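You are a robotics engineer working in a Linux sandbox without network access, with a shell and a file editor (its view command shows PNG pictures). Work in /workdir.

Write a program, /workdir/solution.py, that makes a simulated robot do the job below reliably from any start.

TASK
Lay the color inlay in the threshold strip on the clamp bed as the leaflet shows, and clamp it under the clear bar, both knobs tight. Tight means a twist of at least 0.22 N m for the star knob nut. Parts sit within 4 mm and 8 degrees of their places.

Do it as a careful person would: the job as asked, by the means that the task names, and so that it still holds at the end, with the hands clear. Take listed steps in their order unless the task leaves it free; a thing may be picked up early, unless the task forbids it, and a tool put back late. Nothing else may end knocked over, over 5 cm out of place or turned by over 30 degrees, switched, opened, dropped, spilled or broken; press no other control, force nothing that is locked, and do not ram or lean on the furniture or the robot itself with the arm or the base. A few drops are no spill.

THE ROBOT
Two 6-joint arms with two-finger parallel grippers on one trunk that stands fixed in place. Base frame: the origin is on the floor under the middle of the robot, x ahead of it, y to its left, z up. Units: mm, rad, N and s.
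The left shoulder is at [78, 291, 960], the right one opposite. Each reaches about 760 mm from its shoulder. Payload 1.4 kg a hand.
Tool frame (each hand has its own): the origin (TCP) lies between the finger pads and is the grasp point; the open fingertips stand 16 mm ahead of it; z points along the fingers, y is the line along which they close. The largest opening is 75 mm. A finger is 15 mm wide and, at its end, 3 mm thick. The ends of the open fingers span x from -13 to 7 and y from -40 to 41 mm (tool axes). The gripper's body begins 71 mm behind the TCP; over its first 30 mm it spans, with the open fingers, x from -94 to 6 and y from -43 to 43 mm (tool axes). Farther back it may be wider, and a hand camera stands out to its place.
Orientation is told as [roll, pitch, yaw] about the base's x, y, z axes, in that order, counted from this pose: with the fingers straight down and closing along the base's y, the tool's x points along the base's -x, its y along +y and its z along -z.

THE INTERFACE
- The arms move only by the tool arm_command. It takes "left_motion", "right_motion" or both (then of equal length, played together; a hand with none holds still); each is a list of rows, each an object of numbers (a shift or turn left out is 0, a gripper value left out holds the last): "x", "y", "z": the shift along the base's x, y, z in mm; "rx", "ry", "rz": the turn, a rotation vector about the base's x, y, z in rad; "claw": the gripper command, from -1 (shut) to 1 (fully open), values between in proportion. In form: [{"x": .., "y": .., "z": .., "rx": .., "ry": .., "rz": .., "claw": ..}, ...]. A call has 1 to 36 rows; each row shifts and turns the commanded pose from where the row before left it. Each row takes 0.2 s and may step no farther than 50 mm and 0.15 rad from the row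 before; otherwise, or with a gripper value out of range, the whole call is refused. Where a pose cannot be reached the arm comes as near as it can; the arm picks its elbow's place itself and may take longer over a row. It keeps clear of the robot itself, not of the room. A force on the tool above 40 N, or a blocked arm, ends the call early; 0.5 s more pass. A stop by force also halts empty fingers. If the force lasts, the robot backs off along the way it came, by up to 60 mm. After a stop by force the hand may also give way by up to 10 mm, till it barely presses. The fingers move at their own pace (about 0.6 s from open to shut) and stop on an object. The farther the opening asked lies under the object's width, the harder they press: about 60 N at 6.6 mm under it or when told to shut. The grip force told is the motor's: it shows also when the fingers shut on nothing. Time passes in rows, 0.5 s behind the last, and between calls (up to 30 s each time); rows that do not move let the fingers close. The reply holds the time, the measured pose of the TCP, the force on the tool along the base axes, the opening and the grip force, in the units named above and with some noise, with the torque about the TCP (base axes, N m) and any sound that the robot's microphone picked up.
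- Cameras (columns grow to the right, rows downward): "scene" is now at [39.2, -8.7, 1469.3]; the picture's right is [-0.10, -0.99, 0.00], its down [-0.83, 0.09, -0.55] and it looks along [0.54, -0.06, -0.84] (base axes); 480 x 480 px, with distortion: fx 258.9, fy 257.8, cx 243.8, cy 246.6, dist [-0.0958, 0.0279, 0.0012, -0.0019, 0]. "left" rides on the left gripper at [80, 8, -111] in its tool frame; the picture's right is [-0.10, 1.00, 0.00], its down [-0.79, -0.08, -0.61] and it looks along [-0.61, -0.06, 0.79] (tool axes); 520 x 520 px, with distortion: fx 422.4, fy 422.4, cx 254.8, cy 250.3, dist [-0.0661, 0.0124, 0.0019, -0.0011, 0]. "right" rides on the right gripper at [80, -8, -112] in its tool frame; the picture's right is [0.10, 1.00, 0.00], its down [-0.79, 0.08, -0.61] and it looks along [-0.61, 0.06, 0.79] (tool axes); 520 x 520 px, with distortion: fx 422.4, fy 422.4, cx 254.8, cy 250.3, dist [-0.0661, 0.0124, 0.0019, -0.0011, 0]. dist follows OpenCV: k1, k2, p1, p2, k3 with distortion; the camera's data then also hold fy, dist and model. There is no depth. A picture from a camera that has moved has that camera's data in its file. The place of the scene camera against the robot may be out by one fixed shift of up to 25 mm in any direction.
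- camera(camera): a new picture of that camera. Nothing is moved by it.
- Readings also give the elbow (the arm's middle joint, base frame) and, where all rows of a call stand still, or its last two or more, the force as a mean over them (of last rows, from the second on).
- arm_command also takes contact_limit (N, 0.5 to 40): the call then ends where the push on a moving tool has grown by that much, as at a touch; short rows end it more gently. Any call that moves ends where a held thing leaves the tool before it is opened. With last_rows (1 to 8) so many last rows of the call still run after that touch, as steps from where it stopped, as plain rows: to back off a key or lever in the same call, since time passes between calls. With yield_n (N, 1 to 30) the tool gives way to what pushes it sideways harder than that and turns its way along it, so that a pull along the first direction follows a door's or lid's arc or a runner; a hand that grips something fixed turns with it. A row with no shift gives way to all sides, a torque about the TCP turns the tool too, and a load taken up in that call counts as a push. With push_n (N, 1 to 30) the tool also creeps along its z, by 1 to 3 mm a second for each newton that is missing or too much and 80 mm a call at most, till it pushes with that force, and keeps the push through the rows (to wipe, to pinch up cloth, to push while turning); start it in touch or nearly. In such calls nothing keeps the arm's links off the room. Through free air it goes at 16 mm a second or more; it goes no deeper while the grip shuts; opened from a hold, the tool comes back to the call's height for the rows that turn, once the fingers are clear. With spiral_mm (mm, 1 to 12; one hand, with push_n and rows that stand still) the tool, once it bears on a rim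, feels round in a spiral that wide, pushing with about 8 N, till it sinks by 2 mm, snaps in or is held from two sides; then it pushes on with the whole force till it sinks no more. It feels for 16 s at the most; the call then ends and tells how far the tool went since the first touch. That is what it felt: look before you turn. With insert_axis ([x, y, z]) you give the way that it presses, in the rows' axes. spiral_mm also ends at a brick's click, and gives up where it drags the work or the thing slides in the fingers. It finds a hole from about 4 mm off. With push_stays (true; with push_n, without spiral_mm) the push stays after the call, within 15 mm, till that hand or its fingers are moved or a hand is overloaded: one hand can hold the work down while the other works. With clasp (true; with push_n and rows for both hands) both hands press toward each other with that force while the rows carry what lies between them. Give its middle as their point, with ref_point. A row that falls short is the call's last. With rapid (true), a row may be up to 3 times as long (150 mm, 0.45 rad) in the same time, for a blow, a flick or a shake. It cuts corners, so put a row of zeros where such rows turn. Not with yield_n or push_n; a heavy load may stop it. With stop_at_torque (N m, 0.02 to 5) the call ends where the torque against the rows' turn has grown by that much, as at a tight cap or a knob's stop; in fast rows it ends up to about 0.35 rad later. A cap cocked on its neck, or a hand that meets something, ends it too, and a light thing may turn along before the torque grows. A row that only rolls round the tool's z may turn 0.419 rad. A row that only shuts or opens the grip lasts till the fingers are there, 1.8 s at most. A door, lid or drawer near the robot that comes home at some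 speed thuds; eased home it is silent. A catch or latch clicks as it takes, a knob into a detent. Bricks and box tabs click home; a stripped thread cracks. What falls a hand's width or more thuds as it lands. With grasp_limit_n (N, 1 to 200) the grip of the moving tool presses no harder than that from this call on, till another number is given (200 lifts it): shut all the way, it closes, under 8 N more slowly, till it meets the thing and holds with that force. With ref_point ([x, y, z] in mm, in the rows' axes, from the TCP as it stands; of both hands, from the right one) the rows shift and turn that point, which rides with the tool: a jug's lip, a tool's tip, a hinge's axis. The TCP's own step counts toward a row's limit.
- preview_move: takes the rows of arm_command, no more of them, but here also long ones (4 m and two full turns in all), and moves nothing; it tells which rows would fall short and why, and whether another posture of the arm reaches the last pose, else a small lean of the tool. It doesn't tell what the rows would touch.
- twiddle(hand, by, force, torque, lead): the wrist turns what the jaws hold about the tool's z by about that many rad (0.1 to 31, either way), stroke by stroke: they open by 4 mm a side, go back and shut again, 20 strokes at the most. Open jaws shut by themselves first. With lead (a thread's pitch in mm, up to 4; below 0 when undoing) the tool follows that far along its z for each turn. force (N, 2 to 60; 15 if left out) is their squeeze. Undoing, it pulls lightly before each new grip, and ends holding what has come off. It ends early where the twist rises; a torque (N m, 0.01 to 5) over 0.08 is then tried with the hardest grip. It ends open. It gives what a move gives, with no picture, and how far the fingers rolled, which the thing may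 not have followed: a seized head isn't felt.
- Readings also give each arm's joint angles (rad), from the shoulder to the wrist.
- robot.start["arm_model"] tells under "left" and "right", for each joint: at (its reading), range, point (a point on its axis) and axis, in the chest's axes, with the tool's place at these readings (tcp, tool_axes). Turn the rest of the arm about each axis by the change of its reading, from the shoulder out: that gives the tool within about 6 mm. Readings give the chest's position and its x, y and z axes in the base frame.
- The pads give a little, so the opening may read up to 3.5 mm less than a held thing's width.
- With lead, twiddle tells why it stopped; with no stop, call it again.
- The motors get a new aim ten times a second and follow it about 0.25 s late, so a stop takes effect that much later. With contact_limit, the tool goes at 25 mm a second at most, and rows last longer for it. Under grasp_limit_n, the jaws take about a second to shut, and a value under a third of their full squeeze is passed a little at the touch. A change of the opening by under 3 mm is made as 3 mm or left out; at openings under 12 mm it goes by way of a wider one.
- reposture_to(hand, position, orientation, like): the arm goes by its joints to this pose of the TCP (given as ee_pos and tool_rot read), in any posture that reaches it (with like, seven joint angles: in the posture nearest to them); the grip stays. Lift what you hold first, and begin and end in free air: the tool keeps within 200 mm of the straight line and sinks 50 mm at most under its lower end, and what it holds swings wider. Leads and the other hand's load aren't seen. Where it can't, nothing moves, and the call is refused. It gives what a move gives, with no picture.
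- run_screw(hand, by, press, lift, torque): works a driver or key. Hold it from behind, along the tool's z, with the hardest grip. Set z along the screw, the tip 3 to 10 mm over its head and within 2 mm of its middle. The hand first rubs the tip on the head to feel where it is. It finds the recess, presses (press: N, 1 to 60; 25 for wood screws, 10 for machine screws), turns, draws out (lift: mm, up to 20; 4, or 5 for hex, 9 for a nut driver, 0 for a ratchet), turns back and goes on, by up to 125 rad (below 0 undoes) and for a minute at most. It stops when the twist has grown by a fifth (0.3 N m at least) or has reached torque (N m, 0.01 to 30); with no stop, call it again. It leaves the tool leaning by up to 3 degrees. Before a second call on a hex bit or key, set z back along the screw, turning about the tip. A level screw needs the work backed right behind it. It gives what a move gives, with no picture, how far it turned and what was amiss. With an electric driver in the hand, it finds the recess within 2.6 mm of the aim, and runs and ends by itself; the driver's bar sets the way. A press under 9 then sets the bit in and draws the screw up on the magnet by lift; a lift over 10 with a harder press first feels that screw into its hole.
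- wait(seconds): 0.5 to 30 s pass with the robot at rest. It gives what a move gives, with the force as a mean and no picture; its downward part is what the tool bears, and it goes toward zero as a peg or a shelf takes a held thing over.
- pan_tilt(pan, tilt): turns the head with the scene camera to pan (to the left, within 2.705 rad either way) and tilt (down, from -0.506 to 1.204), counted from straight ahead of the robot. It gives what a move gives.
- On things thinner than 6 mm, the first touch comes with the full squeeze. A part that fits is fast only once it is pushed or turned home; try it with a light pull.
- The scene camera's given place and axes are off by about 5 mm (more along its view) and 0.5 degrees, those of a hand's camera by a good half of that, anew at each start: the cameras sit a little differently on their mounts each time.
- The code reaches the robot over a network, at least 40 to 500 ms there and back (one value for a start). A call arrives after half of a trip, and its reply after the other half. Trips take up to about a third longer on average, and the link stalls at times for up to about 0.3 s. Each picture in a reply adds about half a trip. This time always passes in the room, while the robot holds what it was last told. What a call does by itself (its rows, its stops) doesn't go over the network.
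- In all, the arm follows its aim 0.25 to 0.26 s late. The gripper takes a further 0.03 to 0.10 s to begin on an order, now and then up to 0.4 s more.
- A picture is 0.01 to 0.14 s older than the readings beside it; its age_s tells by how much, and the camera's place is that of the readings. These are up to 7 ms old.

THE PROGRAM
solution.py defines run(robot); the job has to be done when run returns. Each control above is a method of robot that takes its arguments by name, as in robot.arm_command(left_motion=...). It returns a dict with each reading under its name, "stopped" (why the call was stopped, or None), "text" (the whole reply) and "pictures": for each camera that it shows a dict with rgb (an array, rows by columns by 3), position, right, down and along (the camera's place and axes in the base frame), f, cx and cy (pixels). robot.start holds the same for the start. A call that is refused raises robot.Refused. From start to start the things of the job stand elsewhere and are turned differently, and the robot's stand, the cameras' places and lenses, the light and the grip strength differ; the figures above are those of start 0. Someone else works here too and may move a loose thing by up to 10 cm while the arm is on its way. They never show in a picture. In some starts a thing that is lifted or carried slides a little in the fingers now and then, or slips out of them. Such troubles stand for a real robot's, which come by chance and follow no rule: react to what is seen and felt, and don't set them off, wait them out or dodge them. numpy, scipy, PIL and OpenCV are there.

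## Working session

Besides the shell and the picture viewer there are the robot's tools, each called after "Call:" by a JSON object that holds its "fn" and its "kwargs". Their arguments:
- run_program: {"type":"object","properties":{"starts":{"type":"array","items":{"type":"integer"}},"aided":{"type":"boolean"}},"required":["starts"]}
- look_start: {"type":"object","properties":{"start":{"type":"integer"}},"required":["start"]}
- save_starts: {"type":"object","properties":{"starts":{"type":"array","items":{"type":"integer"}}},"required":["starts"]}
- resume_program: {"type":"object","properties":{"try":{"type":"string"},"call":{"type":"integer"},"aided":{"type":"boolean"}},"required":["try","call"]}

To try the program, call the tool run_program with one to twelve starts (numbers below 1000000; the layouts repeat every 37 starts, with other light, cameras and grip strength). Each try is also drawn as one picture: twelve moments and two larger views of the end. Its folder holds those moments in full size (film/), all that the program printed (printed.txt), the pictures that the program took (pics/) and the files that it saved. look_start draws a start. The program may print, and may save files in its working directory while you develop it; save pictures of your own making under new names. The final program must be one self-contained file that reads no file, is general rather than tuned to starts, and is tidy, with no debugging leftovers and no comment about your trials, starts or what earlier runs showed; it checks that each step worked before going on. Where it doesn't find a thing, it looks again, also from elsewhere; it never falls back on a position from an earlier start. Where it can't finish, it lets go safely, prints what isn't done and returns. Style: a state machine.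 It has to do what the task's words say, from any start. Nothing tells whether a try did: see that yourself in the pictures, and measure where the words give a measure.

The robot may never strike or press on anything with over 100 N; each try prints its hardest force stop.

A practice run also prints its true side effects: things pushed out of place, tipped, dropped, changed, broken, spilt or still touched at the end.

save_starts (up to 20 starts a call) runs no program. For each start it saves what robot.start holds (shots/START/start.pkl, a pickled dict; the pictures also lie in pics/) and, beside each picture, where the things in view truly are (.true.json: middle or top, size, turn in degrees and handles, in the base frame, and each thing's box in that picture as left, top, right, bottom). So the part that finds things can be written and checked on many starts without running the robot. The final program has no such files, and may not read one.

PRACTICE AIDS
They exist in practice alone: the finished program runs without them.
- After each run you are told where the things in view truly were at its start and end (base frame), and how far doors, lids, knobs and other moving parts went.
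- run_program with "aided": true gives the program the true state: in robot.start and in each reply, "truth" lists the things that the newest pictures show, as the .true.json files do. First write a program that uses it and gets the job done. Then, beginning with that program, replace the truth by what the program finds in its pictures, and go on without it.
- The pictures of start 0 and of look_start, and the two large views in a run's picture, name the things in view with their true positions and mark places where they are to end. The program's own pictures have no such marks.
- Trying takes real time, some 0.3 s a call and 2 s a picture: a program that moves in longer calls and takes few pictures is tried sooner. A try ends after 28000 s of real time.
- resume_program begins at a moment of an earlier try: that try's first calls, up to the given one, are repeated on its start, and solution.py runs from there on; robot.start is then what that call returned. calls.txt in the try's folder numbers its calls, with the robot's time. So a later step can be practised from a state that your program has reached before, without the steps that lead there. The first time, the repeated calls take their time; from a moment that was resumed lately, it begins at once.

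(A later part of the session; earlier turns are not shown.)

```bash
cd /workdir && sed -n 300,380p src/60_bench.py
```

```text
    def look_at(self, arm, point, away, yaw=None, slant=0.0):
        T = self.vantage(arm, np.array(point, float), away, yaw, slant)
        if T is None:
            return None
        self.use(arm)
        self.travel(arm, T)
        return self.look(arm)

    def notice(self, view, wanted=None):
        """Brings the small loose parts up to date with a picture; the wanted one is measured anew."""
        if view.wood is None:
            return
        spots, eye = seeds(view), view.T[:3, 3]
        loose = [thing for thing in self.things if not thing.kind.long and not thing.laid
                 and thing not in (arm.held for arm in self.arms)]

        def shows_at(thing, colour, pixel, within):
            body = [(solid, thing.T) for solid in thing.kind.solids]
            behind = view.on_level([pixel], TABLE)
            return thing.kind.colour == colour and not unhidden(behind, eye, body, within, 0.0)[0]

        def is_known(colour, pixel):
            return any(shows_at(thing, colour, pixel, 1) for thing in self.things if thing.T is not None)

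        for thing in (thing for thing in loose if thing.T is not None):
            plain = unit(eye - thing.middle)[2] > 0.6 and self.shows_whole(view, thing.kind, thing.T, [thing])
            if thing is wanted or plain and not any(shows_at(thing, *spot, 15) for spot in spots):
                thing.forget()
        moved = [thing for thing in loose if thing.T is None and thing.last_place is not None]
        spots += [(thing.kind.colour, pixel) for thing in moved
                  if view.is_free(pixel := view.project(thing.last_place + 5 * UP))]
        for on_board in (True, False):
            missing = [thing for thing in loose if thing.T is None]
            found = [self.identify(view, colour, pixel, on_board, alike) for colour, pixel in spots
                     if (alike := [thing for thing in missing if thing.kind.colour == colour])
                     and not is_known(colour, pixel) and self.in_sight(view, view.on_level([pixel], 6))[0] == on_board]
            for _, kind, T in sorted(filter(None, found), key=lambda match: -match[0]):
                middle = apply(T, kind.middle)
                alike = [thing for thing in missing if thing.T is None and thing.kind is kind]
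                if alike and not is_known(kind.colour, view.project(middle)):
                    ways = [np.linalg.norm(thing.last_place - middle) if thing in moved else 150 for thing in alike]
                    thing = alike[np.argmin(ways)]
                    thing.found_at(T)
                    log("  found", kind.name, _, thing.middle, np.degrees(heading(T)), np.degrees(tilt(T)))  #dbg

    def identify(self, view, colour, pixel, on_board, missing):
        """The worth, kind and pose of what shows at the pixel, or None. Only a moved thing can be on the bed."""
        found = []
        by_bed = clearance(pose(view.on_level([pixel], 25)[0]), np.zeros((1, 3)), [(BED, np.eye(4))]) < 20
        for kind in (kind for kind in (*PIECES, KNOB) if kind.colour == colour):
            if on_board:
                worth, share, T = match(view, kind, pixel)
                sure = worth > 5 and share > 0.62 and self.shows_whole(view, kind, T)
                found.append((worth + 1.5, kind, T, sure))
            if by_bed and any(thing.kind is kind and thing.last_place is not None for thing in missing):
                relief = Relief([(BED, np.eye(4)), *self.bodies([thing for thing in self.things if not thing.laid])])
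                worth, share, T = match_perched(view, kind, pixel, relief, self.covers())
                sure = worth > 8 and share > 0.72 and self.shows_whole(view, kind, T, self.things)
                found.append((worth, kind, T, sure))
        *best, sure = max(found, key=lambda match: match[0], default=[False])
        return best if sure else None

    def shows_whole(self, view, kind, T, without=()):
        near = np.linalg.norm(T[:3, 3] - view.T[:3, 3]) < 500
        return near and self.in_sight(view, apply(T, kind.surface), without).mean() > 0.9

    def search(self, things, near=None, views=(), rounds=3):
        """Looks over the bench, outward from near and from ever other sides, till the things are found."""
        views = list(views)
        if near is not None and near[2] > BED_TOP:
            for away, yaw, slant in ((230, 0.0, 0.2), (210, 1.2, 0.5), (210, -1.2, 0.5)):
                if any(thing.T is None and not thing.kind.long for thing in things):
                    if view := self.look_at(self.nearest_arm(near), (*near[:2], BED_TOP + 15), away, yaw, slant):
                        self.notice(view)
        xs, ys = grid(np.arange(-200, 221, 30), np.arange(-480, 481, 30))
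        cells = np.c_[xs, ys, 0 * xs + 3.0]
        left_out = [(TUB, np.eye(4))] + [(BED, np.eye(4))] * (near is None)
        cells = cells[clearance(pose(cells), np.zeros((1, 3)), left_out) > 12]
        surround = np.array([(0, 0, 0), (22, 0, 0), (-22, 0, 0), (0, 22, 0), (0, -22, 0)])
        order = np.hypot(*((cells - (near if near is not None else (-20, 0, 0)))[:, :2] * (1, 0.6)).T)
        for away, slant, turn in ((400, 0.15, 0.0), (300, 0.45, 0.9), (260, 0.2, -0.9))[:rounds]:
```

```bash
cd /workdir && cat src/80_work.py
```

```text
# ----------------------------------------------------------------- handling

STRIP_PLACE = shifted(ACROSS, BED_TOP * UP)
BAR_PLACE = shifted(STRIP_PLACE, (GROOVE_FLOOR + PIECE_HEIGHT) * UP)
KEPT_DOWN = 1.3


def screwed(T, angle):
    """A knob's pose after turning it down its thread by an angle, or by each of several."""
    return T @ pose(np.multiply.outer(angle, -UP * PITCH / math.tau), rot_z(-angle))


def flush(kind, in_hand):
    """The pose in the hand that a thing takes if the pads square it up."""
    jaw = max(kind.jaws, key=lambda jaw: abs(in_hand[1, :3] @ jaw.axis))
    axis = in_hand[:3, :3] @ jaw.axis
    grip = apply(inverse(in_hand), 12 * UP) * (1, 0, 1) if kind.long else jaw.centre
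    R = rot_exp(np.cross(axis, (0, np.sign(axis[1]), 0))) @ in_hand[:3, :3]
    return pose(apply(in_hand, grip) * (1, 0, 1) - R @ grip, R)


class Worker:
    """The single acts of the job: taking a thing, putting it down, laying it in its place."""

    def __init__(self, bench):
        self.bench = bench
        self.strip = bench.all_of(STRIP)[0]

    def place_of(self, kind, place):
        if kind is KNOB:
            return pose((0, STUD_PLACE * (1 - 2 * place), STUD_TOP))
        return self.strip.T @ kind.seats[place] if kind in PIECES else STRIP_PLACE if kind is STRIP else BAR_PLACE

    def remeasure(self, thing, view):
        """Fits a resting thing anew in a picture; it is forgotten if it is not there.

        A small part is recognised afresh, unless the way that it was thought to lie suits the picture better.
        """
        kind, before, covers = thing.kind, thing.T, self.bench.covers([thing])
        self.bench.notice(view, thing)
        if kind.long:
            thing.forget()
            thing.T = refit_slab([view], kind, before, covers, 14, 0.6)
        elif not thing.laid:
            old, *new = (best_fit([view], kind, [T], resting_doubt(kind, T), covers, 5)
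                         for T in (before, thing.T) if T is not None)
            log("  refit", old.share, old.count, show(offset(old.T, before)), [(round(fit.share, 2), fit.count) for fit in new])  #dbg
            if old.count > 15 and old.share > (new[0].share + 0.1 if new else 0.5):
                thing.T = old.T

    def grasp(self, planner):
        """Looks closely at the thing and closes a hand on it. Returns the plan that was followed."""
        bench, thing, looked = self.bench, planner.thing, None
        for _ in range(4):
            plan = planner.pick(looked)
            if plan is None:
                if not thing.laid:
                    self.drag_clear(thing)
                raise Setback(f"no grip on the {thing.kind.name} is in reach")
            arm = plan.arm
            log("plan", thing.kind.name, arm.name, plan.cost, describe(plan.T), plan.T[:3, 3], plan.opening)  #dbg
            if looked is arm and np.all(np.less(distance(raised(plan.T, 45), arm.tool), (30, 0.35))):
                break
            bench.use(arm)
            bench.travel(arm, raised(plan.T, 45), FULL_OPENING)
            self.remeasure(thing, bench.look(arm))
            if thing.T is None:
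                thing.tried.append(plan.T)
                raise Setback(f"the {thing.kind.name} is not where it was")
            looked = arm
        thing.tried.append(plan.T)
        arm.move(raised(plan.T, 17), 10, plan.opening)
        arm.settle(raised(plan.T, 11), 1.5)
        if np.linalg.norm(arm.press(plan.T, step=4)[:3]) > 1.3:
            arm.press(plan.T)
        arm.relax()
        if offset(arm.tool, plan.T)[2] > 2:
            arm.press(shifted(plan.T, -UP))
        log("  at grip", show(offset(arm.tool, plan.T)))  #dbg
        arm.set_opening(0, thing.kind.force)
        log("  closed", arm.opening, show(offset(arm.tool, plan.T)))  #dbg
        if not max(6, plan.opening - (50 if thing.kind.long else 28)) < arm.opening < plan.opening - 3:
            self.release(arm, plan.opening)
            raise Setback(f"the grip on the {thing.kind.name} missed")
        return plan

    def take(self, planner):
        """Grips and lifts the thing. Returns the arm that holds it."""
        bench, thing, plan = self.bench, planner.thing, self.grasp(planner)
        arm, unswung = plan.arm, inverse(plan.arm.tool) @ thing.T
        arm.held, arm.in_hand = thing, inverse(arm.tool) @ plan.swung
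        if thing.kind.long:
            arm.lag.load_changed()
        arm.move(shifted(arm.tool, (36 if thing.kind.long else 30) * UP))
        least_share = 0.25 if thing.kind is BAR else 0.45
        self.fit_held(arm, [bench.look(arm)], [unswung, flush(thing.kind, arm.in_hand)], least_share)
        return arm

    def fit_held(self, arm, views, others=(), least_share=0.45):
        """Measures how the held thing sits in the hand, starting from how it last did and from some other poses."""
        thing, kind, starts = arm.held, arm.held.kind, [arm.in_hand, *others]
        turn = 0.02 if kind.long else 2.5 / kind.radius
        doubt = in_axes(arm.tool[:3, :3], spread(2.5, 1.5, 2, turn / 3, turn / 2, turn / 2))
        fit = best_fit(views, kind, arm.tool @ np.array(starts), doubt, self.bench.covers([thing]), 10)
        if fit.share < 0.7 and not kind.long:
            x, z, dip = grid((0, -4, 4), (0, 4), np.radians((0, -12, 12, -25, 25)))
            slid = pose(np.c_[x, 0 * x, z + 12], rot_y(dip)) @ pose(-12 * UP) @ arm.in_hand
            other = best_fit(views, kind, arm.tool @ slid, doubt, self.bench.covers([thing]), 6)
            fit = other if other.share > fit.share + 0.15 else fit
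        log("  held", fit.share, fit.count, "moved", show(offset(inverse(arm.tool) @ fit.T, arm.in_hand)), "opening", arm.opening)  #dbg
        if arm.opening < 6 or fit.share < least_share:
            raise Setback(f"the {kind.name} does not sit in the hand as it should")
        thing.T, arm.in_hand = fit.T, inverse(arm.tool) @ fit.T

    def release(self, arm, opening=None, rise=40):
        """Opens the fingers a little and draws the hand up."""
        self.bench.carry(arm)
        if arm.held and arm.held.kind.long:
            arm.lag.unload()
        arm.relax(down=KEPT_DOWN * bool(arm.held))
        arm.set_opening(arm.opening + 11 if opening is None else opening)
        arm.held = None
        arm.move(raised(arm.tool, rise), 8)
        arm.play([], 3, FULL_OPENING)

    def back_off(self, arm):
        """Draws a hand up from where it was stopped; what it has lost is forgotten, and what is stuck is let go."""
        arm.play([], 2)
        self.bench.carry(arm)
        if arm.held and arm.opening < 6:
            arm.held.forget()
            arm.held = None
            arm.lag.unload()
        T = arm.tool
        if not arm.held:
            if T[2, 3] < STUD_TOP + 40 and arm.opening < FULL_OPENING - 5:
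                self.release(arm)
            elif T[2, 3] < STUD_TOP:
                arm.move(raised(T, 30), 8)
        elif arm.model.joints(shifted(T, 25 * UP))[1] and arm.press(shifted(T, 25 * UP))[2] < -14:
            arm.press(T)
            self.release(arm)

    def put_aside(self, arm, planner):
        """Puts the held thing down at the board's front, as upright as the hand can turn it.

        A long thing that touches down with one end is pressed on, so that it swivels level in the grip.
        """
        bench, thing = self.bench, arm.held
        cost, poses = planner.staging(arm, arm.in_hand[None])
        if not np.isfinite(cost[0]):
            raise Setback(f"there is no place to put the {thing.kind.name} down")
        log("stage", cost[0], describe(poses[0]), poses[0][:3, 3], np.degrees(tilt(poses[0] @ arm.in_hand)))  #dbg
        bench.use(arm)
        bench.travel(arm, shifted(poses[0], 25 * UP))
        bench.look(arm)
        arm.move(shifted(poses[0], 10 * UP))
        arm.press(shifted(poses[0], -UP), -0.5 * UP)
        flat = shifted(poses[0], (6 - apply(poses[0], finger_points(arm.opening))[:, 2].min()) * UP)
        if thing.kind.long and flat[2, 3] < poses[0][2, 3] - 10 and arm.model.joints(flat, 0.02)[1]:
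            arm.press(flat, step=5)
            arm.in_hand = inverse(flat) @ pose(thing.T[:3, 3] * (1, 1, 0), rot_z(heading(thing.T)))
        self.release(arm)
        self.remeasure(thing, bench.look(arm))

    def set_down(self, arm):
        """Lowers the held thing over the front of the board till it touches, and lets go."""
        with contextlib.suppress(Setback):
            self.bench.travel(arm, pose((STAGE[0][0], arm.tool[1, 3], STUD_TOP + 60), arm.tool[:3, :3]))
        with contextlib.suppress(Setback):
            while arm.tool[2, 3] > TABLE and arm.press(shifted(arm.tool, -12 * UP))[2] < 5:
                pass
        self.release(arm)

    def hand_at(self, arm, T, height=0.0):
        return shifted(T, np.multiply.outer(height, UP)) @ inverse(arm.in_hand)

    def post_observer(self, arm, point):
        """Brings the other hand to where its camera sees a point near the busy one. Returns the hands that look."""
        bench, other = self.bench, self.bench.other(arm)
        T = bench.vantage(other, point, 220, None, 0.6, arm)
        if T is None:
            return [arm]
        bench.travel(other, T, FULL_OPENING)
        return [arm, other]

    def hover_slab(self, arm, goal, end):
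        """Holds a long thing high over its goal, anew if it has slid in the hand. Returns the hands that look."""
        bench, kind = self.bench, arm.held.kind
        for _ in range(3):
            bench.use(arm)
            before, grip = arm.in_hand, pose(inverse(arm.in_hand)[:3, 3] * (1, 0, 0))
            spare = -drooping(before, kind.corners)[:, 2].min() * np.array([1, 0.5, 0])
            hovers = self.hand_at(arm, goal, STUD_TOP + 12 - goal[2, 3] + spare)
            bench.travel(arm, hovers[np.argmax(arm.model.joints(hovers, 0.02)[1] | (spare <= 0))])
            lookers = self.post_observer(arm, end)
            slid = before @ pose(np.outer(range(-72, 73, 8), (1, 0, 0)))
            dipped = before @ grip @ pose(R=rot_y(np.radians((-9, -6, -3, 3, 6, 9)))) @ inverse(grip)
            self.fit_held(arm, [bench.look(looker) for looker in lookers], [*slid, *dipped, flush(kind, before)])
            if distance(before, arm.in_hand)[0] < 16:
                break
        return lookers

    def lay_slab(self, arm, goal, clear):
        """Brings the strip or the bar over its pins or studs, lines it up under both cameras and lowers it."""
        bench, thing = self.bench, arm.held
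        ends = np.outer((1, -1), (thing.kind.size[0] / 2 - 18, 0, 0))
        lookers = self.hover_slab(arm, goal, np.array([0, arm.side * ends[0, 0], goal[2, 3] + clear + 15]))

        def height():
            bench.carry(arm)
            log("  ends", apply(inverse(goal) @ thing.T, ends).ravel())  #dbg
            return apply(thing.T, ends)[:, 2].max() - goal[2, 3]

        turns = np.linspace(0, 2 * math.tau, 20)
        rattle = np.c_[np.c_[np.cos(turns), np.sin(turns)] * 1.5 * np.sin(turns / 4)[:, None] ** 2, np.full(20, -2.0)]
        for aside in [(0, 0), (0, 0), (0, 3), (0, -3), (2, 0), (-2, 0), (0, 6), (0, -6)]:
            aim = shifted(goal, (*aside, 0))
            arm.move(self.hand_at(arm, aim, clear + 6))
            self.fit_held(arm, [bench.look(looker) for looker in lookers])
            log("  over", show(offset(thing.T, goal)))  #dbg
            arm.settle(self.hand_at(arm, aim, clear + 3), 0.6)
            arm.press(self.hand_at(arm, aim, clear - 7), -UP)
            if height() < clear - 3:
                arm.follow(self.hand_at(arm, aim, np.maximum(np.linspace(clear - 7, 7 - clear, 20), 0)), rattle, 2)
                self.fit_held(arm, [bench.look(looker) for looker in lookers], least_share=0.25)
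                if height() < max(3, clear - 7):
                    self.release(arm)
                    thing.T = STRIP_PLACE if thing is self.strip else goal
                    return
        raise Setback(f"the {thing.kind.name} does not go down in its place")

    def tamp(self, point, force, drag=None):
        """Presses shut fingers down on a point, and may then drag it along. Returns how far above it they bore."""
        bench, ways = self.bench, []
        R = attitude(*grid(degrees(-180, 165, 15), degrees(-42, 42, 14), degrees(-45, 45, 15)))
        poses = pose(point - fingertips(R, 1.0), R)
        for arm in bench.arms:
            cost = np.maximum(posture_cost(arm, poses), posture_cost(arm, shifted(poses, 45 * UP)))
            cost += room_cost(hand_room(arm, shifted(poses, 5 * UP), 0, bench.obstacles()))
            ways.append((cost.min(), arm, poses[cost.argmin()]))
        cost, arm, T = min(ways, key=lambda way: way[0])
        if not np.isfinite(cost):
            raise Setback("no finger reaches there")
        bench.use(arm)
        bench.travel(arm, shifted(T, 45 * UP), FULL_OPENING)
        bench.look(arm)
        arm.set_opening(0, 30)
        arm.move(shifted(T, 24 * UP))
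        height = arm.press(T, -force * UP)[2]
        if drag is not None:
            arm.press(shifted(T, drag), -force * UP)
        arm.relax()
        arm.move(shifted(arm.tool, 40 * UP), 8)
        arm.play([], 3, FULL_OPENING)
        log("  tamped", point, describe(T), height)  #dbg
        return height

    def drag_clear(self, thing):
        """Draws a thing that no grip can get round into the open."""
        ways = 25 * rot_z(degrees(0, 330, 30))[:, :, 0]
        obstacles = [(BED, np.eye(4)), *self.bench.bodies([thing])]
        room = clearance(shifted(thing.T, ways + 2 * UP), thing.kind.surface, obstacles) - 0.05 * ways[:, 0]
        top = apply(thing.T, thing.kind.crowns[(thing.kind.rests[:, 2] @ thing.T[2, :3]).argmax()])
        self.tamp(top, 6 if thing.kind.long else 2, ways[room.argmax()])
        thing.forget()

    def bar_is_seated(self, bar):
        """Whether the bar lies round its studs and flat on the pieces: by a look at both ends, in doubt by feel."""
        bench, ends = self.bench, np.outer((1, -1), (STUD_PLACE, 0, 0))
        views = [bench.look_at(bench.nearest_arm(end), end, 220, None, 0.6) for end in apply(BAR_PLACE, ends)]
        views, covers = [view for view in views if view], bench.covers([bar])
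        starts = [BAR_PLACE @ pose((a + b) / 2 * UP, rot_y((b - a) / (2 * STUD_PLACE)))
                  for a, b in itertools.product((0, 6, 12, 19), repeat=2)]
        fit = best_fit(views, BAR, starts, spread(2, 2, 2, 0.015, 0.01, 0.01), covers, 8)
        off = abs(apply(fit.T, ends) - apply(BAR_PLACE, ends)).max()
        log("  bar", fit.share, fit.count, (apply(fit.T, ends) - apply(BAR_PLACE, ends)).ravel())  #dbg
        seated = fit.share > 0.45 and off < 2.5
        in_place = spread(1, 1, 1, 0.003, 0.003, 0.003)
        if not seated and best_fit(views, BAR, [BAR_PLACE], in_place, covers, 3).share > 0.25:
            seated = all([-6 < self.tamp(point, 3) < 2.5 for point in apply(BAR_PLACE, 0.7 * ends + BAR_SIZE[2] * UP)])
        bar.T = BAR_PLACE if seated else fit.T
        return seated

    def start_knob(self, arm, goal):
        """Sets a knob on its stud and gives it one stroke, till a light pull shows that the thread has it."""
        bench, knob = self.bench, arm.held
        bench.travel(arm, self.hand_at(arm, goal, HOVER))
        for aside in [(0, 0), (0, 0), (2.5, 0), (-2.5, 0), (0, 2.5), (0, -2.5)]:
            aim = shifted(goal, (*aside, 0))
            arm.move(self.hand_at(arm, aim, 9))
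            self.fit_held(arm, [bench.look(arm)])
            arm.settle(self.hand_at(arm, aim, 3))
            if arm.press(self.hand_at(arm, aim, -1), -2 * UP)[2] > 5:
                raise Setback("something is in the way of the knob")
            turns = np.linspace(0, STROKE, 25)
            reachable = arm.model.joints(self.hand_at(arm, screwed(aim, turns)), 0.02)[1]
            turns = turns[np.cumprod(reachable | (turns < 0.5)) > 0]
            arm.follow(self.hand_at(arm, screwed(aim, turns), -1), -2 * UP)
            T = arm.tool
            if arm.press(T, 3 * UP)[2] < 4:
                arm.press(T)
                self.release(arm, rise=HOVER)
                knob.T = screwed(goal, turns[-1])
                return
            arm.follow(self.hand_at(arm, aim @ pose(R=rot_z(-turns[::-1])), 9))
        raise Setback("the knob does not take its thread")

    def knob_is_on(self, view, knob):
        """Whether the knob that was let go shows upright on its stud; if so, its turn is taken from the picture."""
        fit = best_fit([view], KNOB, screwed(knob.T, np.radians((0, -15, 15))), spread(1, 1, 1, 0.01, 0.01, 0.2),
                       self.bench.covers([knob]), 6)
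        log("  knob", fit.share, fit.count, show(offset(fit.T, knob.T)))  #dbg
        if fit.share < 0.4:
            return False
        knob.T = screwed(knob.T, -offset(fit.T, knob.T)[5])
        return True

    def fit_inlay(self, view):
        """Fits the strip and the pieces in it as one body, so that they agree with this picture."""
        bench, parts = self.bench, [self.strip] + self.bench.inlaid()
        outlines = [(part.in_strip, thing_outline(part.kind, part.T, bench.covers([part]))) for part in parts]

        def outline(view, eye, reach):
            for M, own in outlines:
                for points, tangents, out, likeness in own(view, apply(inverse(M), eye), reach):
                    yield apply(M, points), tangents @ M[:3, :3].T, out @ M[:3, :3].T, likeness

        starts = [(self.strip.T, narrowing(8)), *((shifted(STRIP_PLACE, (0, y, 0)), (4, 2, 2)) for y in (-1.5, 0, 1.5))]
        doubt = spread(0.7, 0.7, 0.3, 0.002, 0.002, 0.005)
        fits = [fit_edges([view], T, outline, doubt, reaches, STRIP_PLACE) for T, reaches in starts]
        fit = max(fits, key=lambda fit: fit.count)
        log("  inlay", fit.share, fit.count, show(offset(fit.T, STRIP_PLACE)))  #dbg
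        if fit.share > 0.5:
            for part in parts:
                part.T = fit.T @ part.in_strip
        return fit

    def lay_piece(self, arm, goal):
        """Sets a piece into the groove by feel, and lets go once a picture shows it between the walls.

        It comes down tipped, a little aside and inward of its seat, so that its near edge is sure to
        enter. That edge is drawn against its wall, the piece is levelled and slid out to its neighbour.
        Where the fingers lean so far that their heels straddle the inlay, those are kept over its middle.
        """
        bench, piece, kind = self.bench, arm.held, arm.held.kind
        seat = inverse(self.strip.T) @ goal
        inward, slides = inward_of(seat), np.arange(-2, 12, 0.25)
        ends = [(solid, self.strip.T) for solid in STRIP.solids[3:]]
        ends += [(laid.kind.solids[0], self.strip.T @ laid.in_strip) for laid in bench.inlaid()]
        room = clearance(self.strip.T @ shifted(seat, np.outer(slides, inward)), kind.rim, ends)
        gap, home, snug = slides[np.minimum(room, 4).argmax()], slides[(room > 0).argmax()], room.max() < 4
        near_side, heel = -np.sign(goal[0, 1]), apply(inverse(arm.in_hand), HEEL)
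        outward, to_wall = -self.strip.T[:3, :3] @ inward, near_side * goal[:3, 1]
        swivel = -1 / heel[0] if heel[2] < PIECE_HEIGHT + 6 else 0.0

        def hand(height, aside, slide, tip=math.radians(4.5)):
            across = -near_side * aside
            T = pose((kind.slant * across, across, height), rot_z(swivel * across) @ rot_x(-near_side * tip))
            return self.hand_at(arm, self.strip.T @ shifted(seat, slide * inward) @ T)

        log("  gap", gap, home, room.max(), heel)  #dbg
        bench.travel(arm, hand(40, 2.5, gap))
        for aside, along in ((2.5, 0), (2.5, 0), (1.5, 1), (3.5, -1), (1.0, 1.8), (2.5, -1.8), (2.0, 0)):
            arm.move(hand(18, aside, gap + along))
            view = bench.look(arm)
            self.fit_inlay(view)
            self.fit_held(arm, [view])
            arm.settle(hand(16, aside, gap + along), 0.8 if snug else 1.5)
            if not snug:
                arm.settle(hand(7, aside, gap + along), 1.0)
            if arm.press(hand(1, aside, gap + along), -1.0 * UP)[2] > 5:
                continue
            arm.press(hand(1.2, -0.5, gap + along), 1.6 * to_wall - 0.7 * UP)
            if snug:
                arm.press(hand(0.4, -0.5, gap + along, math.radians(1)), 1.7 * to_wall - UP)
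            arm.press(hand(0, -0.5, gap + along, 0), 0.8 * to_wall - 1.8 * UP)
            for push in (1.6, 2.8):
                arm.press(hand(0, 0, gap if snug else home, 0), push * outward * (not snug) - UP)
                arm.relax(down=KEPT_DOWN)
                self.fit_inlay(bench.look(arm))
                off = apply(inverse(self.strip.T), piece.T[:3, 3]) - seat[:3, 3]
                log("  set", off @ inward, off)  #dbg
                if snug or off @ inward < 1.6 or abs(off[1]) > 1.5:
                    break
            piece.gap = off @ inward
            if abs(off[1]) < 1.5 and off[2] < 3 and -3 < piece.gap < gap + 2:
                return self.release(arm)
        raise Setback(f"the {kind.name} does not go into the groove")

    def slide(self, piece, gap):
        """Slides a laid piece along the groove, with those in its way, till it has the gap. Returns the arm."""
        arm, way = self.grasp(Planner(self.bench, piece, piece.T)).arm, gap - piece.gap
        along, start = np.sign(way) * self.strip.T[:3, :3] @ inward_of(piece.seat), arm.tool
        for force in (0.0, 0.3, 0.6, 1.0, 1.6, 2.4):
            if arm.press(shifted(start, abs(way) * along), force * along + 0.2 * UP)[:3] @ along > -0.7:
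                break
        piece.gap = gap
        self.release(arm)
        return arm

    def shows_seated(self, piece, view):
        """Whether a piece looks like lying in its seat, and no more like riding on either rim."""
        inward, covers, fits = inward_of(piece.seat), self.bench.covers([piece]), []
        seat, doubt = self.strip.T @ piece.seat, spread(0.4, 2, 0.15, 0.003, 0.003, 0.02)
        ways = [*itertools.product([0], (0, 2.5, 5), [0]), *itertools.product((1, -1), (0, 4), (1.2, 3, 5, 8))]
        for side, slide, aside in ways:
            ride = pose((0, side * aside, 1.5 * abs(side)), rot_x(0.1 * side))
            T = self.strip.T @ shifted(piece.seat, slide * inward) @ ride
            fit = fit_edges([view], T, thing_outline(piece.kind, T, covers), doubt, (3, 2, 2))
            aside = apply(inverse(seat), fit.T[:3, 3])[1]
            possible = side * aside > 0.3 if side else abs(aside) < 1.2
            fits.append((fit.count * fit.share * possible, fit))
        (worth, seated), (riding, _) = (max(some, key=lambda found: found[0]) for some in (fits[:3], fits[3:]))
        piece.gap = (seated.T[:3, 3] - seat[:3, 3]) @ self.strip.T[:3, :3] @ inward
        log("  lies", seated.share, seated.count, "ratio", riding / (worth + 1e-6), "slide", piece.gap)  #dbg
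        return seated.share > 0.6 and riding < 1.22 * worth and piece.gap > -1.8

    def piece_is_seated(self, piece, view):
        """Whether the piece shows in its seat in this picture, or else from the front, where riding shows best."""
        if self.shows_seated(piece, view):
            return True
        view = self.bench.look_at(self.bench.nearest_arm(piece.middle), piece.middle, 190, 0.0, 0.55)
        return bool(view and self.fit_inlay(view) and self.shows_seated(piece, view))

    def check_piece(self, arm, piece):
        """Whether a piece that was just let go lies in its seat; those outward of it can be no farther from theirs."""
        piece.T, view = self.strip.T @ piece.in_strip, self.bench.look(arm)
        self.fit_inlay(view)
        if not self.piece_is_seated(piece, view):
            return False
        for other in self.bench.inlaid():
            if other.seat[0, 3] / piece.seat[0, 3] > 1:
                other.gap = min(other.gap, piece.gap)
            other.T = self.strip.T @ other.in_strip
        return True
```

```bash
cd /workdir && cat src/82_clasp.py src/90_job.py
```

```text
# ----------------------------------------------------------------- the bar behind the bed

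def leftward(bar):
    """The bar's pose with its x to the left, so that its y points toward the robot."""
    return bar.T if bar.T[1, 0] > 0 else bar.T @ HALF_TURN


def overlooking(T):
    """Where a hand looks down on a pose that it is to take, high enough for its lower finger to open."""
    return shifted(raised(T, 60), FULL_OPENING / 2 * abs(T[2, 1]) * UP)


def find_again(bench, bar, arms):
    """Makes sure with the hands' cameras that the bar is where it was, and measures it anew."""
    T = refit_slab([bench.look(arm) for arm in arms], BAR, bar.T, bench.covers([bar]), 14, 0.45)
    bar.forget()
    if T is None:
        raise Setback("the bar is not where it was")
    bar.T = T


class Tow:
    """One stroke of shut fingers that brings the bar to where it is easier to take.

    Hooked over its far edge, they draw it near and in line with the bed; beyond the board they may
    bear on its top instead, which takes less reach. Once it is in line, they push it by its end toward
    the middle between the arms. At its near end they merely swivel it, which is done only if it is
    needed to get any grip at all. The places where earlier strokes have jammed are avoided.
    """

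    HOOK, DRAG = 12.0, np.array([-1.4, 0.0, -4.0])

    def __init__(self, bench, bar, needed, jams):
        self.bench, self.bar, self.cost, self.start, self.jams = bench, bar, np.inf, leftward(bar), jams
        self.spots = (-120, -90) * bool(needed) + (-45, 0, 40, 80, 120)
        yaws, rolls = degrees(-180, 165, 15), degrees(0, 70, 5)
        R = attitude(yaws[:, None], 0.0, rolls)
        for (first, last, force, extra), arm in itertools.product(self.strokes(), bench.arms):
            ends = [pose(point - FINGER_LENGTH * R[..., 2], R) for point in (first, last)]
            costs = [posture_cost(arm, poses) + 3 * rolls for poses in ends]
            for cost, poses, obstacles in zip(costs, ends, (bench.obstacles(), bench.obstacles([bar]))):
                if (can := np.isfinite(cost)).any():
                    cost[can] += room_cost(hand_room(arm, shifted(poses[can], 3 * UP), 0, obstacles))
            total = costs[0].min(axis=1) + costs[1].min(axis=1) + extra
            total += 8 * sum(np.linalg.norm(jam - first) < 45 for jam in jams)
            if total.min() < self.cost:
                yaw, self.cost, self.arm, self.force = total.argmin(), total.min(), arm, force
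                self.first, self.last = (poses[yaw, cost[yaw].argmin()] for poses, cost in zip(ends, costs))
        log("tow", self.cost, *([self.arm.name, describe(self.first), self.first[:3, 3], describe(self.last), self.last[:3, 3]] if np.isfinite(self.cost) else []))  #dbg

    def strokes(self):
        """Where the fingertips might start and end, with which force, and how much less that would be worth.

        Strokes that tip the bar over the board's edge are kept short, lest its raised end ride up on the bed.
        """
        T, (length, width, height) = self.start, BAR_SIZE
        left, right = apply(T, np.outer((1, -1), (length / 2, 0, 0)))[:, 0]
        on_table = T[2, 3] < TABLE + 2
        line = BOARD_HIGH[0] + width / 2 if on_table else np.clip(min(left, right), 80, 112)
        if max(left, right) > line + 25:
            holds = [(along, width / 2 + self.HOOK, height - 1, -2.5 * UP, 0) for along in self.spots]
            holds += [(along, -5, height + 2, self.DRAG, 2) for along in self.spots
                      if on_table or along > 0 and T[0, 3] > BOARD_HIGH[0] + 15]
            for along, beyond, level, force, extra in holds:
                first = apply(T, (along * np.sign(left - right), -beyond, level))
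                last = np.array([line + beyond, first[1], TABLE * on_table + level])
                if first[0] > BOARD_HIGH[0] + width / 2 and not on_table:
                    last[0] = max(last[0], first[0] - max(min(left, right) - 80, 20))
                if first[0] > last[0] + 12:
                    yield first, last, force, extra + 5 * (along <= 0) + abs(along - 70) / 60
            return
        aside = np.mean([apply(arm.model.base, shoulder(arm.side))[1] for arm in self.bench.arms]) - T[1, 3]
        slides = np.sign(aside) * np.arange(10, min(abs(aside), 150), 10)
        slid = T @ pose(np.outer(slides, (1, 0, 0)))
        room = clearance(slid, BAR.surface, self.bench.bodies([self.bar])) if len(slides) else []
        for slide in slides[np.cumprod(np.greater(room, 5)) > 0][3:][::-3]:
            first = apply(T, (-np.sign(slide) * (length / 2 + 14), 0, 6))
            yield first, first + (slide + 7 * np.sign(slide)) * T[:3, 0], -0.3 * UP, -abs(slide) / 20

    def draw(self):
        bench, arm, bar = self.bench, self.arm, self.bar
        bench.use(arm)
        bench.travel(arm, overlooking(self.first), FULL_OPENING)
        find_again(bench, bar, [arm])
        before, jam = leftward(bar), None
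        first = shifted(self.first, before[:3, 3] - self.start[:3, 3])
        arm.set_opening(0, 30)
        arm.settle(shifted(first, 12 * UP), 1.5)
        arm.press(first, self.force * UP)
        bar.forget()
        stroke = offset(self.last, first)
        way, length = unit(stroke[:3] * (1, 1, 0)), np.linalg.norm(stroke[:2])
        most_lag = 7 + 15 * abs(way[1])
        for T in nudged(first, np.outer(np.linspace(0, 1, 2 + int(1.3 * length / most_lag))[1:], stroke)):
            if arm.press(T, self.force, 4)[:3] @ way < -most_lag:
                jam = arm.tool
                break
        log("  towed", show(offset(arm.tool, self.last)), self.force, jam is not None)  #dbg
        arm.relax()
        arm.move(shifted(arm.tool, 50 * UP - 6 * way), 8)
        bench.search([bar], bar.last_place)
        if bar.T is not None and abs(apply(leftward(bar), BAR.corners) - apply(before, BAR.corners)).max() < 6:
            jam = self.first
        if jam is not None:
            self.jams.append(apply(jam, FINGER_LENGTH * UP))


class Clasp:
    """Brings the bar to the board's front, pressed end to end between the shut fingers of both hands.

    It serves where the bar lies too far off for one hand to close across it. The hands lean out to
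    get there and may come more upright on the way back, so that the bar lands on an edge and settles.
    """

    FORCE, GAP, HIGH = 7.0, 9.0, STUD_TOP + 32

    def __init__(self, bench, planner):
        self.bench, self.bar = bench, planner.thing
        self.roll = math.atan2(*leftward(self.bar)[2, 1:3])
        self.cost, options = np.inf, [self.holds_at_rest(arm) for arm in bench.arms]
        places = planner.stage_places()[:, 6] + abs(np.array(STAGE)[:, 1] - self.bar.middle[1] / 2) / 90
        for place, roll in itertools.product(cheapest(places, 7), np.minimum(self.roll + degrees(0, 36, 12), 0.85)):
            middle = STAGE[place] + (6 + 15 * abs(math.sin(roll))) * UP
            landing = pose(middle, rot_y(roll) @ rot_z(math.pi / 2)) @ pose(-BAR.middle)
            costs = [cost + self.cost_along(arm, self.way(landing)[3:], holds, -1)
                     for arm, (holds, cost) in zip(bench.arms, options)]
            cost = max(cost.min() for cost in costs) + 2 * abs(roll) + places[place] - places.min()
            if cost < self.cost:
                self.cost, self.landing = cost, landing
                self.holds = [holds[cost.argmin()] for (holds, _), cost in zip(options, costs)]
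        log("clasp", self.cost, *([self.landing[:3, 3], np.degrees(tilt(self.landing)), [describe(h) for h in self.holds]] if np.isfinite(self.cost) else []))  #dbg

    def way(self, landing):
        """The bar's poses: at rest, just lifted, high up, over the bed, high in front, landed."""
        start = leftward(self.bar)
        level = pose(start[:3, 3], rot_z(heading(start)) @ rot_x(self.roll))
        high, front = (shifted(T, (self.HIGH - T[2, 3]) * UP) for T in (level, landing))
        return np.array([start, shifted(start, 25 * UP), high, nudged(high, offset(front, high) / 2), front, landing])

    def cost_along(self, arm, way, holds, low):
        """For each hold: the worst posture on the way, and how cramped it is at the way's low pose."""
        poses = way[:, None] @ holds
        cost = posture_cost(arm, poses).max(axis=0)
        if (can := np.isfinite(cost)).any():
            for gap in (0, self.GAP):
                beside = poses[low, can] @ pose((-gap, 0, 0))
                cost[can] += room_cost(hand_room(arm, beside, 0, self.bench.obstacles([self.bar]))) / 4
        return cost

    def holds_at_rest(self, arm):
        """Poses, in the bar's frame, at which a hand lays its fingers' edges flat against its end; and their costs."""
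        R = attitude(0.0, 0.0, degrees(-65, 65, 2.5))
        at = (BAR_SIZE[0] / 2 + FINGER_EDGE, 0, 2) - fingertips(R, BAR_SIZE[2] - 2) * (0, 1, 1)
        holds = pose(R=rot_z(math.pi * (arm.side > 0))) @ pose(at, R)
        return holds, self.cost_along(arm, self.way(np.eye(4))[:3], holds, 0)

    def beside(self, T, hold, height):
        return raised(T @ hold @ pose((-self.GAP, 0, 0)), height)

    def lead(self, start, end, forces=(FORCE, FORCE), gaps=(0, 0)):
        """Leads both hands with the bar from one pose to another, while their force and their gap to its ends change.

        Returns the bar's middle, and whether the hands are as far apart as the bar is long.
        """
        shares = np.r_[0, eased(max(10, int(distance(end, start)[0] / 9)))]
        poses = nudged(start, np.outer(shares, offset(end, start)))
        force, gap = between(*np.transpose([forces, gaps]), shares).T
        parts = {}
        for arm, hold in zip(self.bench.arms, self.holds):
            inward = arm.side * poses[:, :3, 0]
            parts[arm] = arm.way_along(shifted(poses @ hold, -gap[:, None] * inward), force[:, None] * inward)
        play(parts, 2)
        left, right = (apply(arm.tool @ inverse(hold), BAR.middle) for arm, hold in zip(self.bench.arms, self.holds))
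        log("  clasp", *[show(offset(arm.tool, end @ hold)) for arm, hold in zip(self.bench.arms, self.holds)])  #dbg
        return (left + right) / 2, (left - right) @ end[:3, 0] > -3 * self.FORCE

    def carry(self):
        bench, bar = self.bench, self.bar
        for arm, hold in zip(bench.arms, self.holds):
            bench.travel(arm, overlooking(self.beside(leftward(bar), hold, 0)), FULL_OPENING)
        find_again(bench, bar, bench.arms)
        for arm, hold in zip(bench.arms, self.holds):
            arm.set_opening(0, 30)
            arm.settle(self.beside(leftward(bar), hold, 22), 2.0)
            arm.press(self.beside(leftward(bar), hold, 0))
        find_again(bench, bar, bench.arms)
        way = self.way(self.landing)
        bar.forget()
        self.lead(way[0], way[0], (0, self.FORCE), (self.GAP, 0))
        for start, end in zip(way, way[1:]):
            bar.last_place, held = self.lead(start, end)
            [peek(bench, arm) for arm in bench.arms[:1]]  #dbg
            if not held:
                break
        self.lead(end, end, (self.FORCE, 0), (0, self.GAP))
        for arm, hold in zip(bench.arms, self.holds):
            arm.move(self.beside(end, hold, 50), 8, FULL_OPENING)
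        if not held:
            raise Setback("the bar slipped from between the hands")


# ----------------------------------------------------------------- the state machine

State = enum.Enum("State", "SURVEY CHOOSE ADJUST INSPECT FIND FETCH TAKE SHIFT LAY CHECK TIGHTEN RECOVER RETIRE DONE")
Step = collections.namedtuple("Step", "kind place")
STEPS = [Step(STRIP, 0), *(Step(piece, place) for piece in PIECES for place in (0, 1)),
         Step(BAR, 0), Step(KNOB, 0), Step(KNOB, 1)]
ROW = [Step(piece, 0) for piece in PIECES] + [Step(piece, 1) for piece in reversed(PIECES)]
MOST_SETBACKS, MOST_GRIPS, MOST_TOWS, MOST_SLIDES, EASY = 8, 14, 10, 12, 6.0


class Job:
    """Goes through the leaflet's steps; each state does its part and names the state to follow."""

    def __init__(self, robot):
        self.robot = robot
        self.bench = Bench(robot)
        self.worker = Worker(self.bench)
        self.done, self.surveyed, self.inspected, self.tight = {}, False, False, False
        self.step = self.thing = self.planner = self.arm = self.sliding = self.trouble = None
        self.setbacks, self.grips, self.slides = (collections.Counter() for _ in range(3))
        self.tows, self.jams = 0, []

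    def run(self, state=State.SURVEY):
        while state is not State.DONE:
            snapshot(self, state)  #dbg
            log("STATE", state.name, self.step and (self.step.kind.name, self.step.place), CALLS())  #dbg
            try:
                state = getattr(self, state.name.lower())()
            except (Setback, self.robot.Refused, ValueError, IndexError, TypeError, RuntimeError) as trouble:
                self.trouble = trouble
                isinstance(trouble, Setback) or log("CRASH", __import__("traceback").format_exc())  #dbg
                log("SETBACK", trouble)  #dbg
                state = State.DONE if state is State.RETIRE else State.RECOVER
        left = [f"laying a {step.kind.name}" for step in STEPS if step not in self.done]
        left += [f"bringing a {piece.kind.name} to its place" for piece in self.bench.inlaid()
                 if abs(piece.gap - piece.kind.own_gap) > 4]
        left += ["tightening the knobs"] * (not self.tight)
        print(f"Not done: {', '.join(left)} ({self.trouble})." if left else "The inlay is laid and clamped.")

    def survey(self):
        self.bench.survey()
        self.surveyed = True
        return State.CHOOSE

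    def choose(self):
        """Takes up the first step that is not done, with the loose thing nearest to its place."""
        self.done = {step: thing for step, thing in self.done.items() if thing.laid}
        step = next((step for step in STEPS if step not in self.done), None)
        if step is None:
            self.step = None
            return State.TIGHTEN
        self.sliding = self.to_slide(step)
        if self.sliding and self.slides[step] < MOST_SLIDES:
            self.slides[step] += 1
            return State.ADJUST
        goal = self.worker.place_of(*step)

        def remoteness(thing):
            place = thing.last_place if thing.T is None else thing.middle
            return 400 if place is None else abs(place[1] - 3 * goal[1, 3])

        if step != self.step:
            self.step = step
            self.thing = min((thing for thing in self.bench.all_of(step.kind) if not thing.laid), key=remoteness)
            self.planner = Planner(self.bench, self.thing, goal)
        return State.FIND

    def to_slide(self, step):
        """The laid piece that has to be slid before the step, with the gap that it is to have; or None.

        A piece that goes in between two others needs all the groove's slack. Before the bar, that is shared out again.
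        """
        wanted = dict.fromkeys(ROW[4:6], PIECES[-1].own_gap - 0.3) if step.kind is BAR else {}
        if step in ROW:
            k = ROW.index(step)
            wanted = {ROW[j]: SLACK * (ROW[j].place == (j < k)) for j in (k - 1, k + 1) if 0 <= j < len(ROW)}
        if not wanted or any(other not in self.done for other in wanted):
            return None
        pairs = [(self.done[other], gap) for other, gap in wanted.items()]
        piece, gap = max(pairs, key=lambda pair: abs(pair[0].gap - pair[1]))
        return (piece, gap) if abs(max(piece.gap, 0) - gap) > 1.4 else None

    def adjust(self):
        piece, gap = self.sliding
        self.inspected = False
        if not self.worker.check_piece(self.worker.slide(piece, gap), piece):
            piece.forget()
            self.step = None
            raise Setback(f"the {piece.kind.name} has left its seat")
        return State.CHOOSE

    def inspect(self):
        """Looks the whole inlay over before it is covered; a piece that has left its seat is to be laid again."""
        for place in (0, 1):
            pieces = [self.done[Step(kind, place)] for kind in PIECES]
            point = np.mean([piece.middle for piece in pieces], axis=0)
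            view = self.bench.look_at(self.bench.nearest_arm(point), point, 230, 0.0, 0.4)
            if view is None:
                raise Setback("the inlay cannot be looked over")
            self.worker.fit_inlay(view)
            for piece in [piece for piece in pieces if not self.worker.shows_seated(piece, view)]:
                if not self.worker.piece_is_seated(piece, view):
                    piece.forget()
            if all(piece.laid for piece in pieces):
                pieces[-1].gap = max(piece.gap for piece in pieces)
        if not all(thing.laid for thing in self.done.values()):
            raise Setback("a piece has left its seat")
        self.inspected = True
        return State.CHOOSE

    def find(self):
        self.bench.search([self.thing], self.thing.last_place)
        if self.thing.T is None:
            raise Setback(f"a {self.thing.kind.name} cannot be found")
        return State.FETCH if self.thing.kind is BAR else State.TAKE

    def fetch(self):
        """One hand takes the bar where it lies, or both bring it to the front; from far behind, it is towed first.

        The hands pass close over the inlay, so that is looked over between these moves, unless the bar lies on it.
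        """
        if not self.inspected and self.thing.middle[2] < BED_TOP:
            return State.INSPECT
        self.inspected = False
        plan, behind = self.planner.pick(), self.thing.middle[0] > 50
        if plan and not behind:
            return State.TAKE
        grip_cost, clasp = plan.cost if plan else np.inf, Clasp(self.bench, self.planner)
        if behind and min(grip_cost, clasp.cost) > EASY + 3 * len(self.jams) and self.tows < MOST_TOWS:
            tow = Tow(self.bench, self.thing, min(grip_cost, clasp.cost) > 16, self.jams)
            if tow.cost < np.inf:
                self.tows += 1
                tow.draw()
                return State.FIND
        if grip_cost <= clasp.cost + 0.5:
            return State.TAKE
        clasp.carry()
        return State.FIND

    def take(self):
        self.grips[self.step] += 1
        self.arm = self.worker.take(self.planner)
        cost = self.planner.laying(self.arm, self.arm.in_hand[None])[0][0]
        log("  laying cost", cost)  #dbg
        return State.LAY if cost < (6 if self.grips[self.step] < 3 else np.inf) else State.SHIFT

    def shift(self):
        """The grip will not do for laying the thing: it is put down where a better one can be had."""
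        if self.grips[self.step] > MOST_GRIPS:
            raise Setback(f"no grip will do for laying the {self.thing.kind.name}")
        self.worker.put_aside(self.arm, self.planner)
        return State.FIND

    def lay(self):
        goal = self.planner.laying(self.arm, self.arm.in_hand[None])[1][0]
        if self.step.kind is STRIP:
            self.worker.lay_slab(self.arm, goal, 8)
        elif self.step.kind is BAR:
            self.worker.lay_slab(self.arm, goal, STUD_TOP - goal[2, 3])
        elif self.step.kind is KNOB:
            self.worker.start_knob(self.arm, goal)
        else:
            self.worker.lay_piece(self.arm, goal)
        return State.CHECK

    def check(self):
        if self.step.kind is STRIP:
            in_place = self.worker.fit_inlay(self.bench.look(self.arm)).share > 0.7
        elif self.step.kind is BAR:
            in_place = self.worker.bar_is_seated(self.thing)
        elif self.step.kind is KNOB:
            in_place = self.worker.knob_is_on(self.bench.look(self.arm), self.thing)
        else:
            self.thing.seat, self.thing.laid = self.step.kind.seats[self.step.place], True
            in_place = self.worker.check_piece(self.arm, self.thing)
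        if not in_place:
            if self.step.kind is not BAR:
                self.thing.forget()
            raise Setback(f"the {self.thing.kind.name} does not lie in its place")
        self.thing.laid, self.done[self.step] = True, self.thing
        return State.CHOOSE

    def tighten(self):
        """Takes the knobs in turn. The first to bear levers the bar up against the other, so it is eased again."""
        left, right = (Screw(self.bench, self.done[Step(KNOB, place)]) for place in (0, 1))
        if left.level > Screw.NEARLY_DOWN:
            left.turn_down(Screw.NEARLY_DOWN, Screw.SNUG)
        for screw, torque, back in ((right, Screw.SNUG, STROKE), (left, Screw.FIRM, 0), (right, Screw.FIRM, 0),
                                    (left, Screw.FIRM, 0)):
            if not screw.turn_down(Screw.LOWEST, torque, back):
                screw.knob.laid = False
                raise Setback("a knob turns without getting tight")
        self.tight = True
        return State.RETIRE

    def recover(self):
        """Empties the hands and has another go at the step, unless it has failed too often."""
        self.setbacks[self.step] += 1
        if self.setbacks[self.step] > MOST_SETBACKS + 2:
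            return State.RETIRE
        for arm in sorted(self.bench.arms, key=lambda arm: bool(arm.held)) if self.surveyed else ():
            if arm.held:
                self.bench.use(arm)
            self.worker.back_off(arm)
            if arm.held:
                self.worker.put_aside(arm, self.planner)
        if self.setbacks[self.step] > MOST_SETBACKS:
            return State.RETIRE
        return State.CHOOSE if self.surveyed else State.SURVEY

    def retire(self):
        for arm in self.bench.arms:
            if arm.held:
                self.worker.set_down(arm)
        for arm in self.bench.arms:
            self.bench.park(arm)
        return State.DONE


def run(robot):
    Job(robot).run()
```

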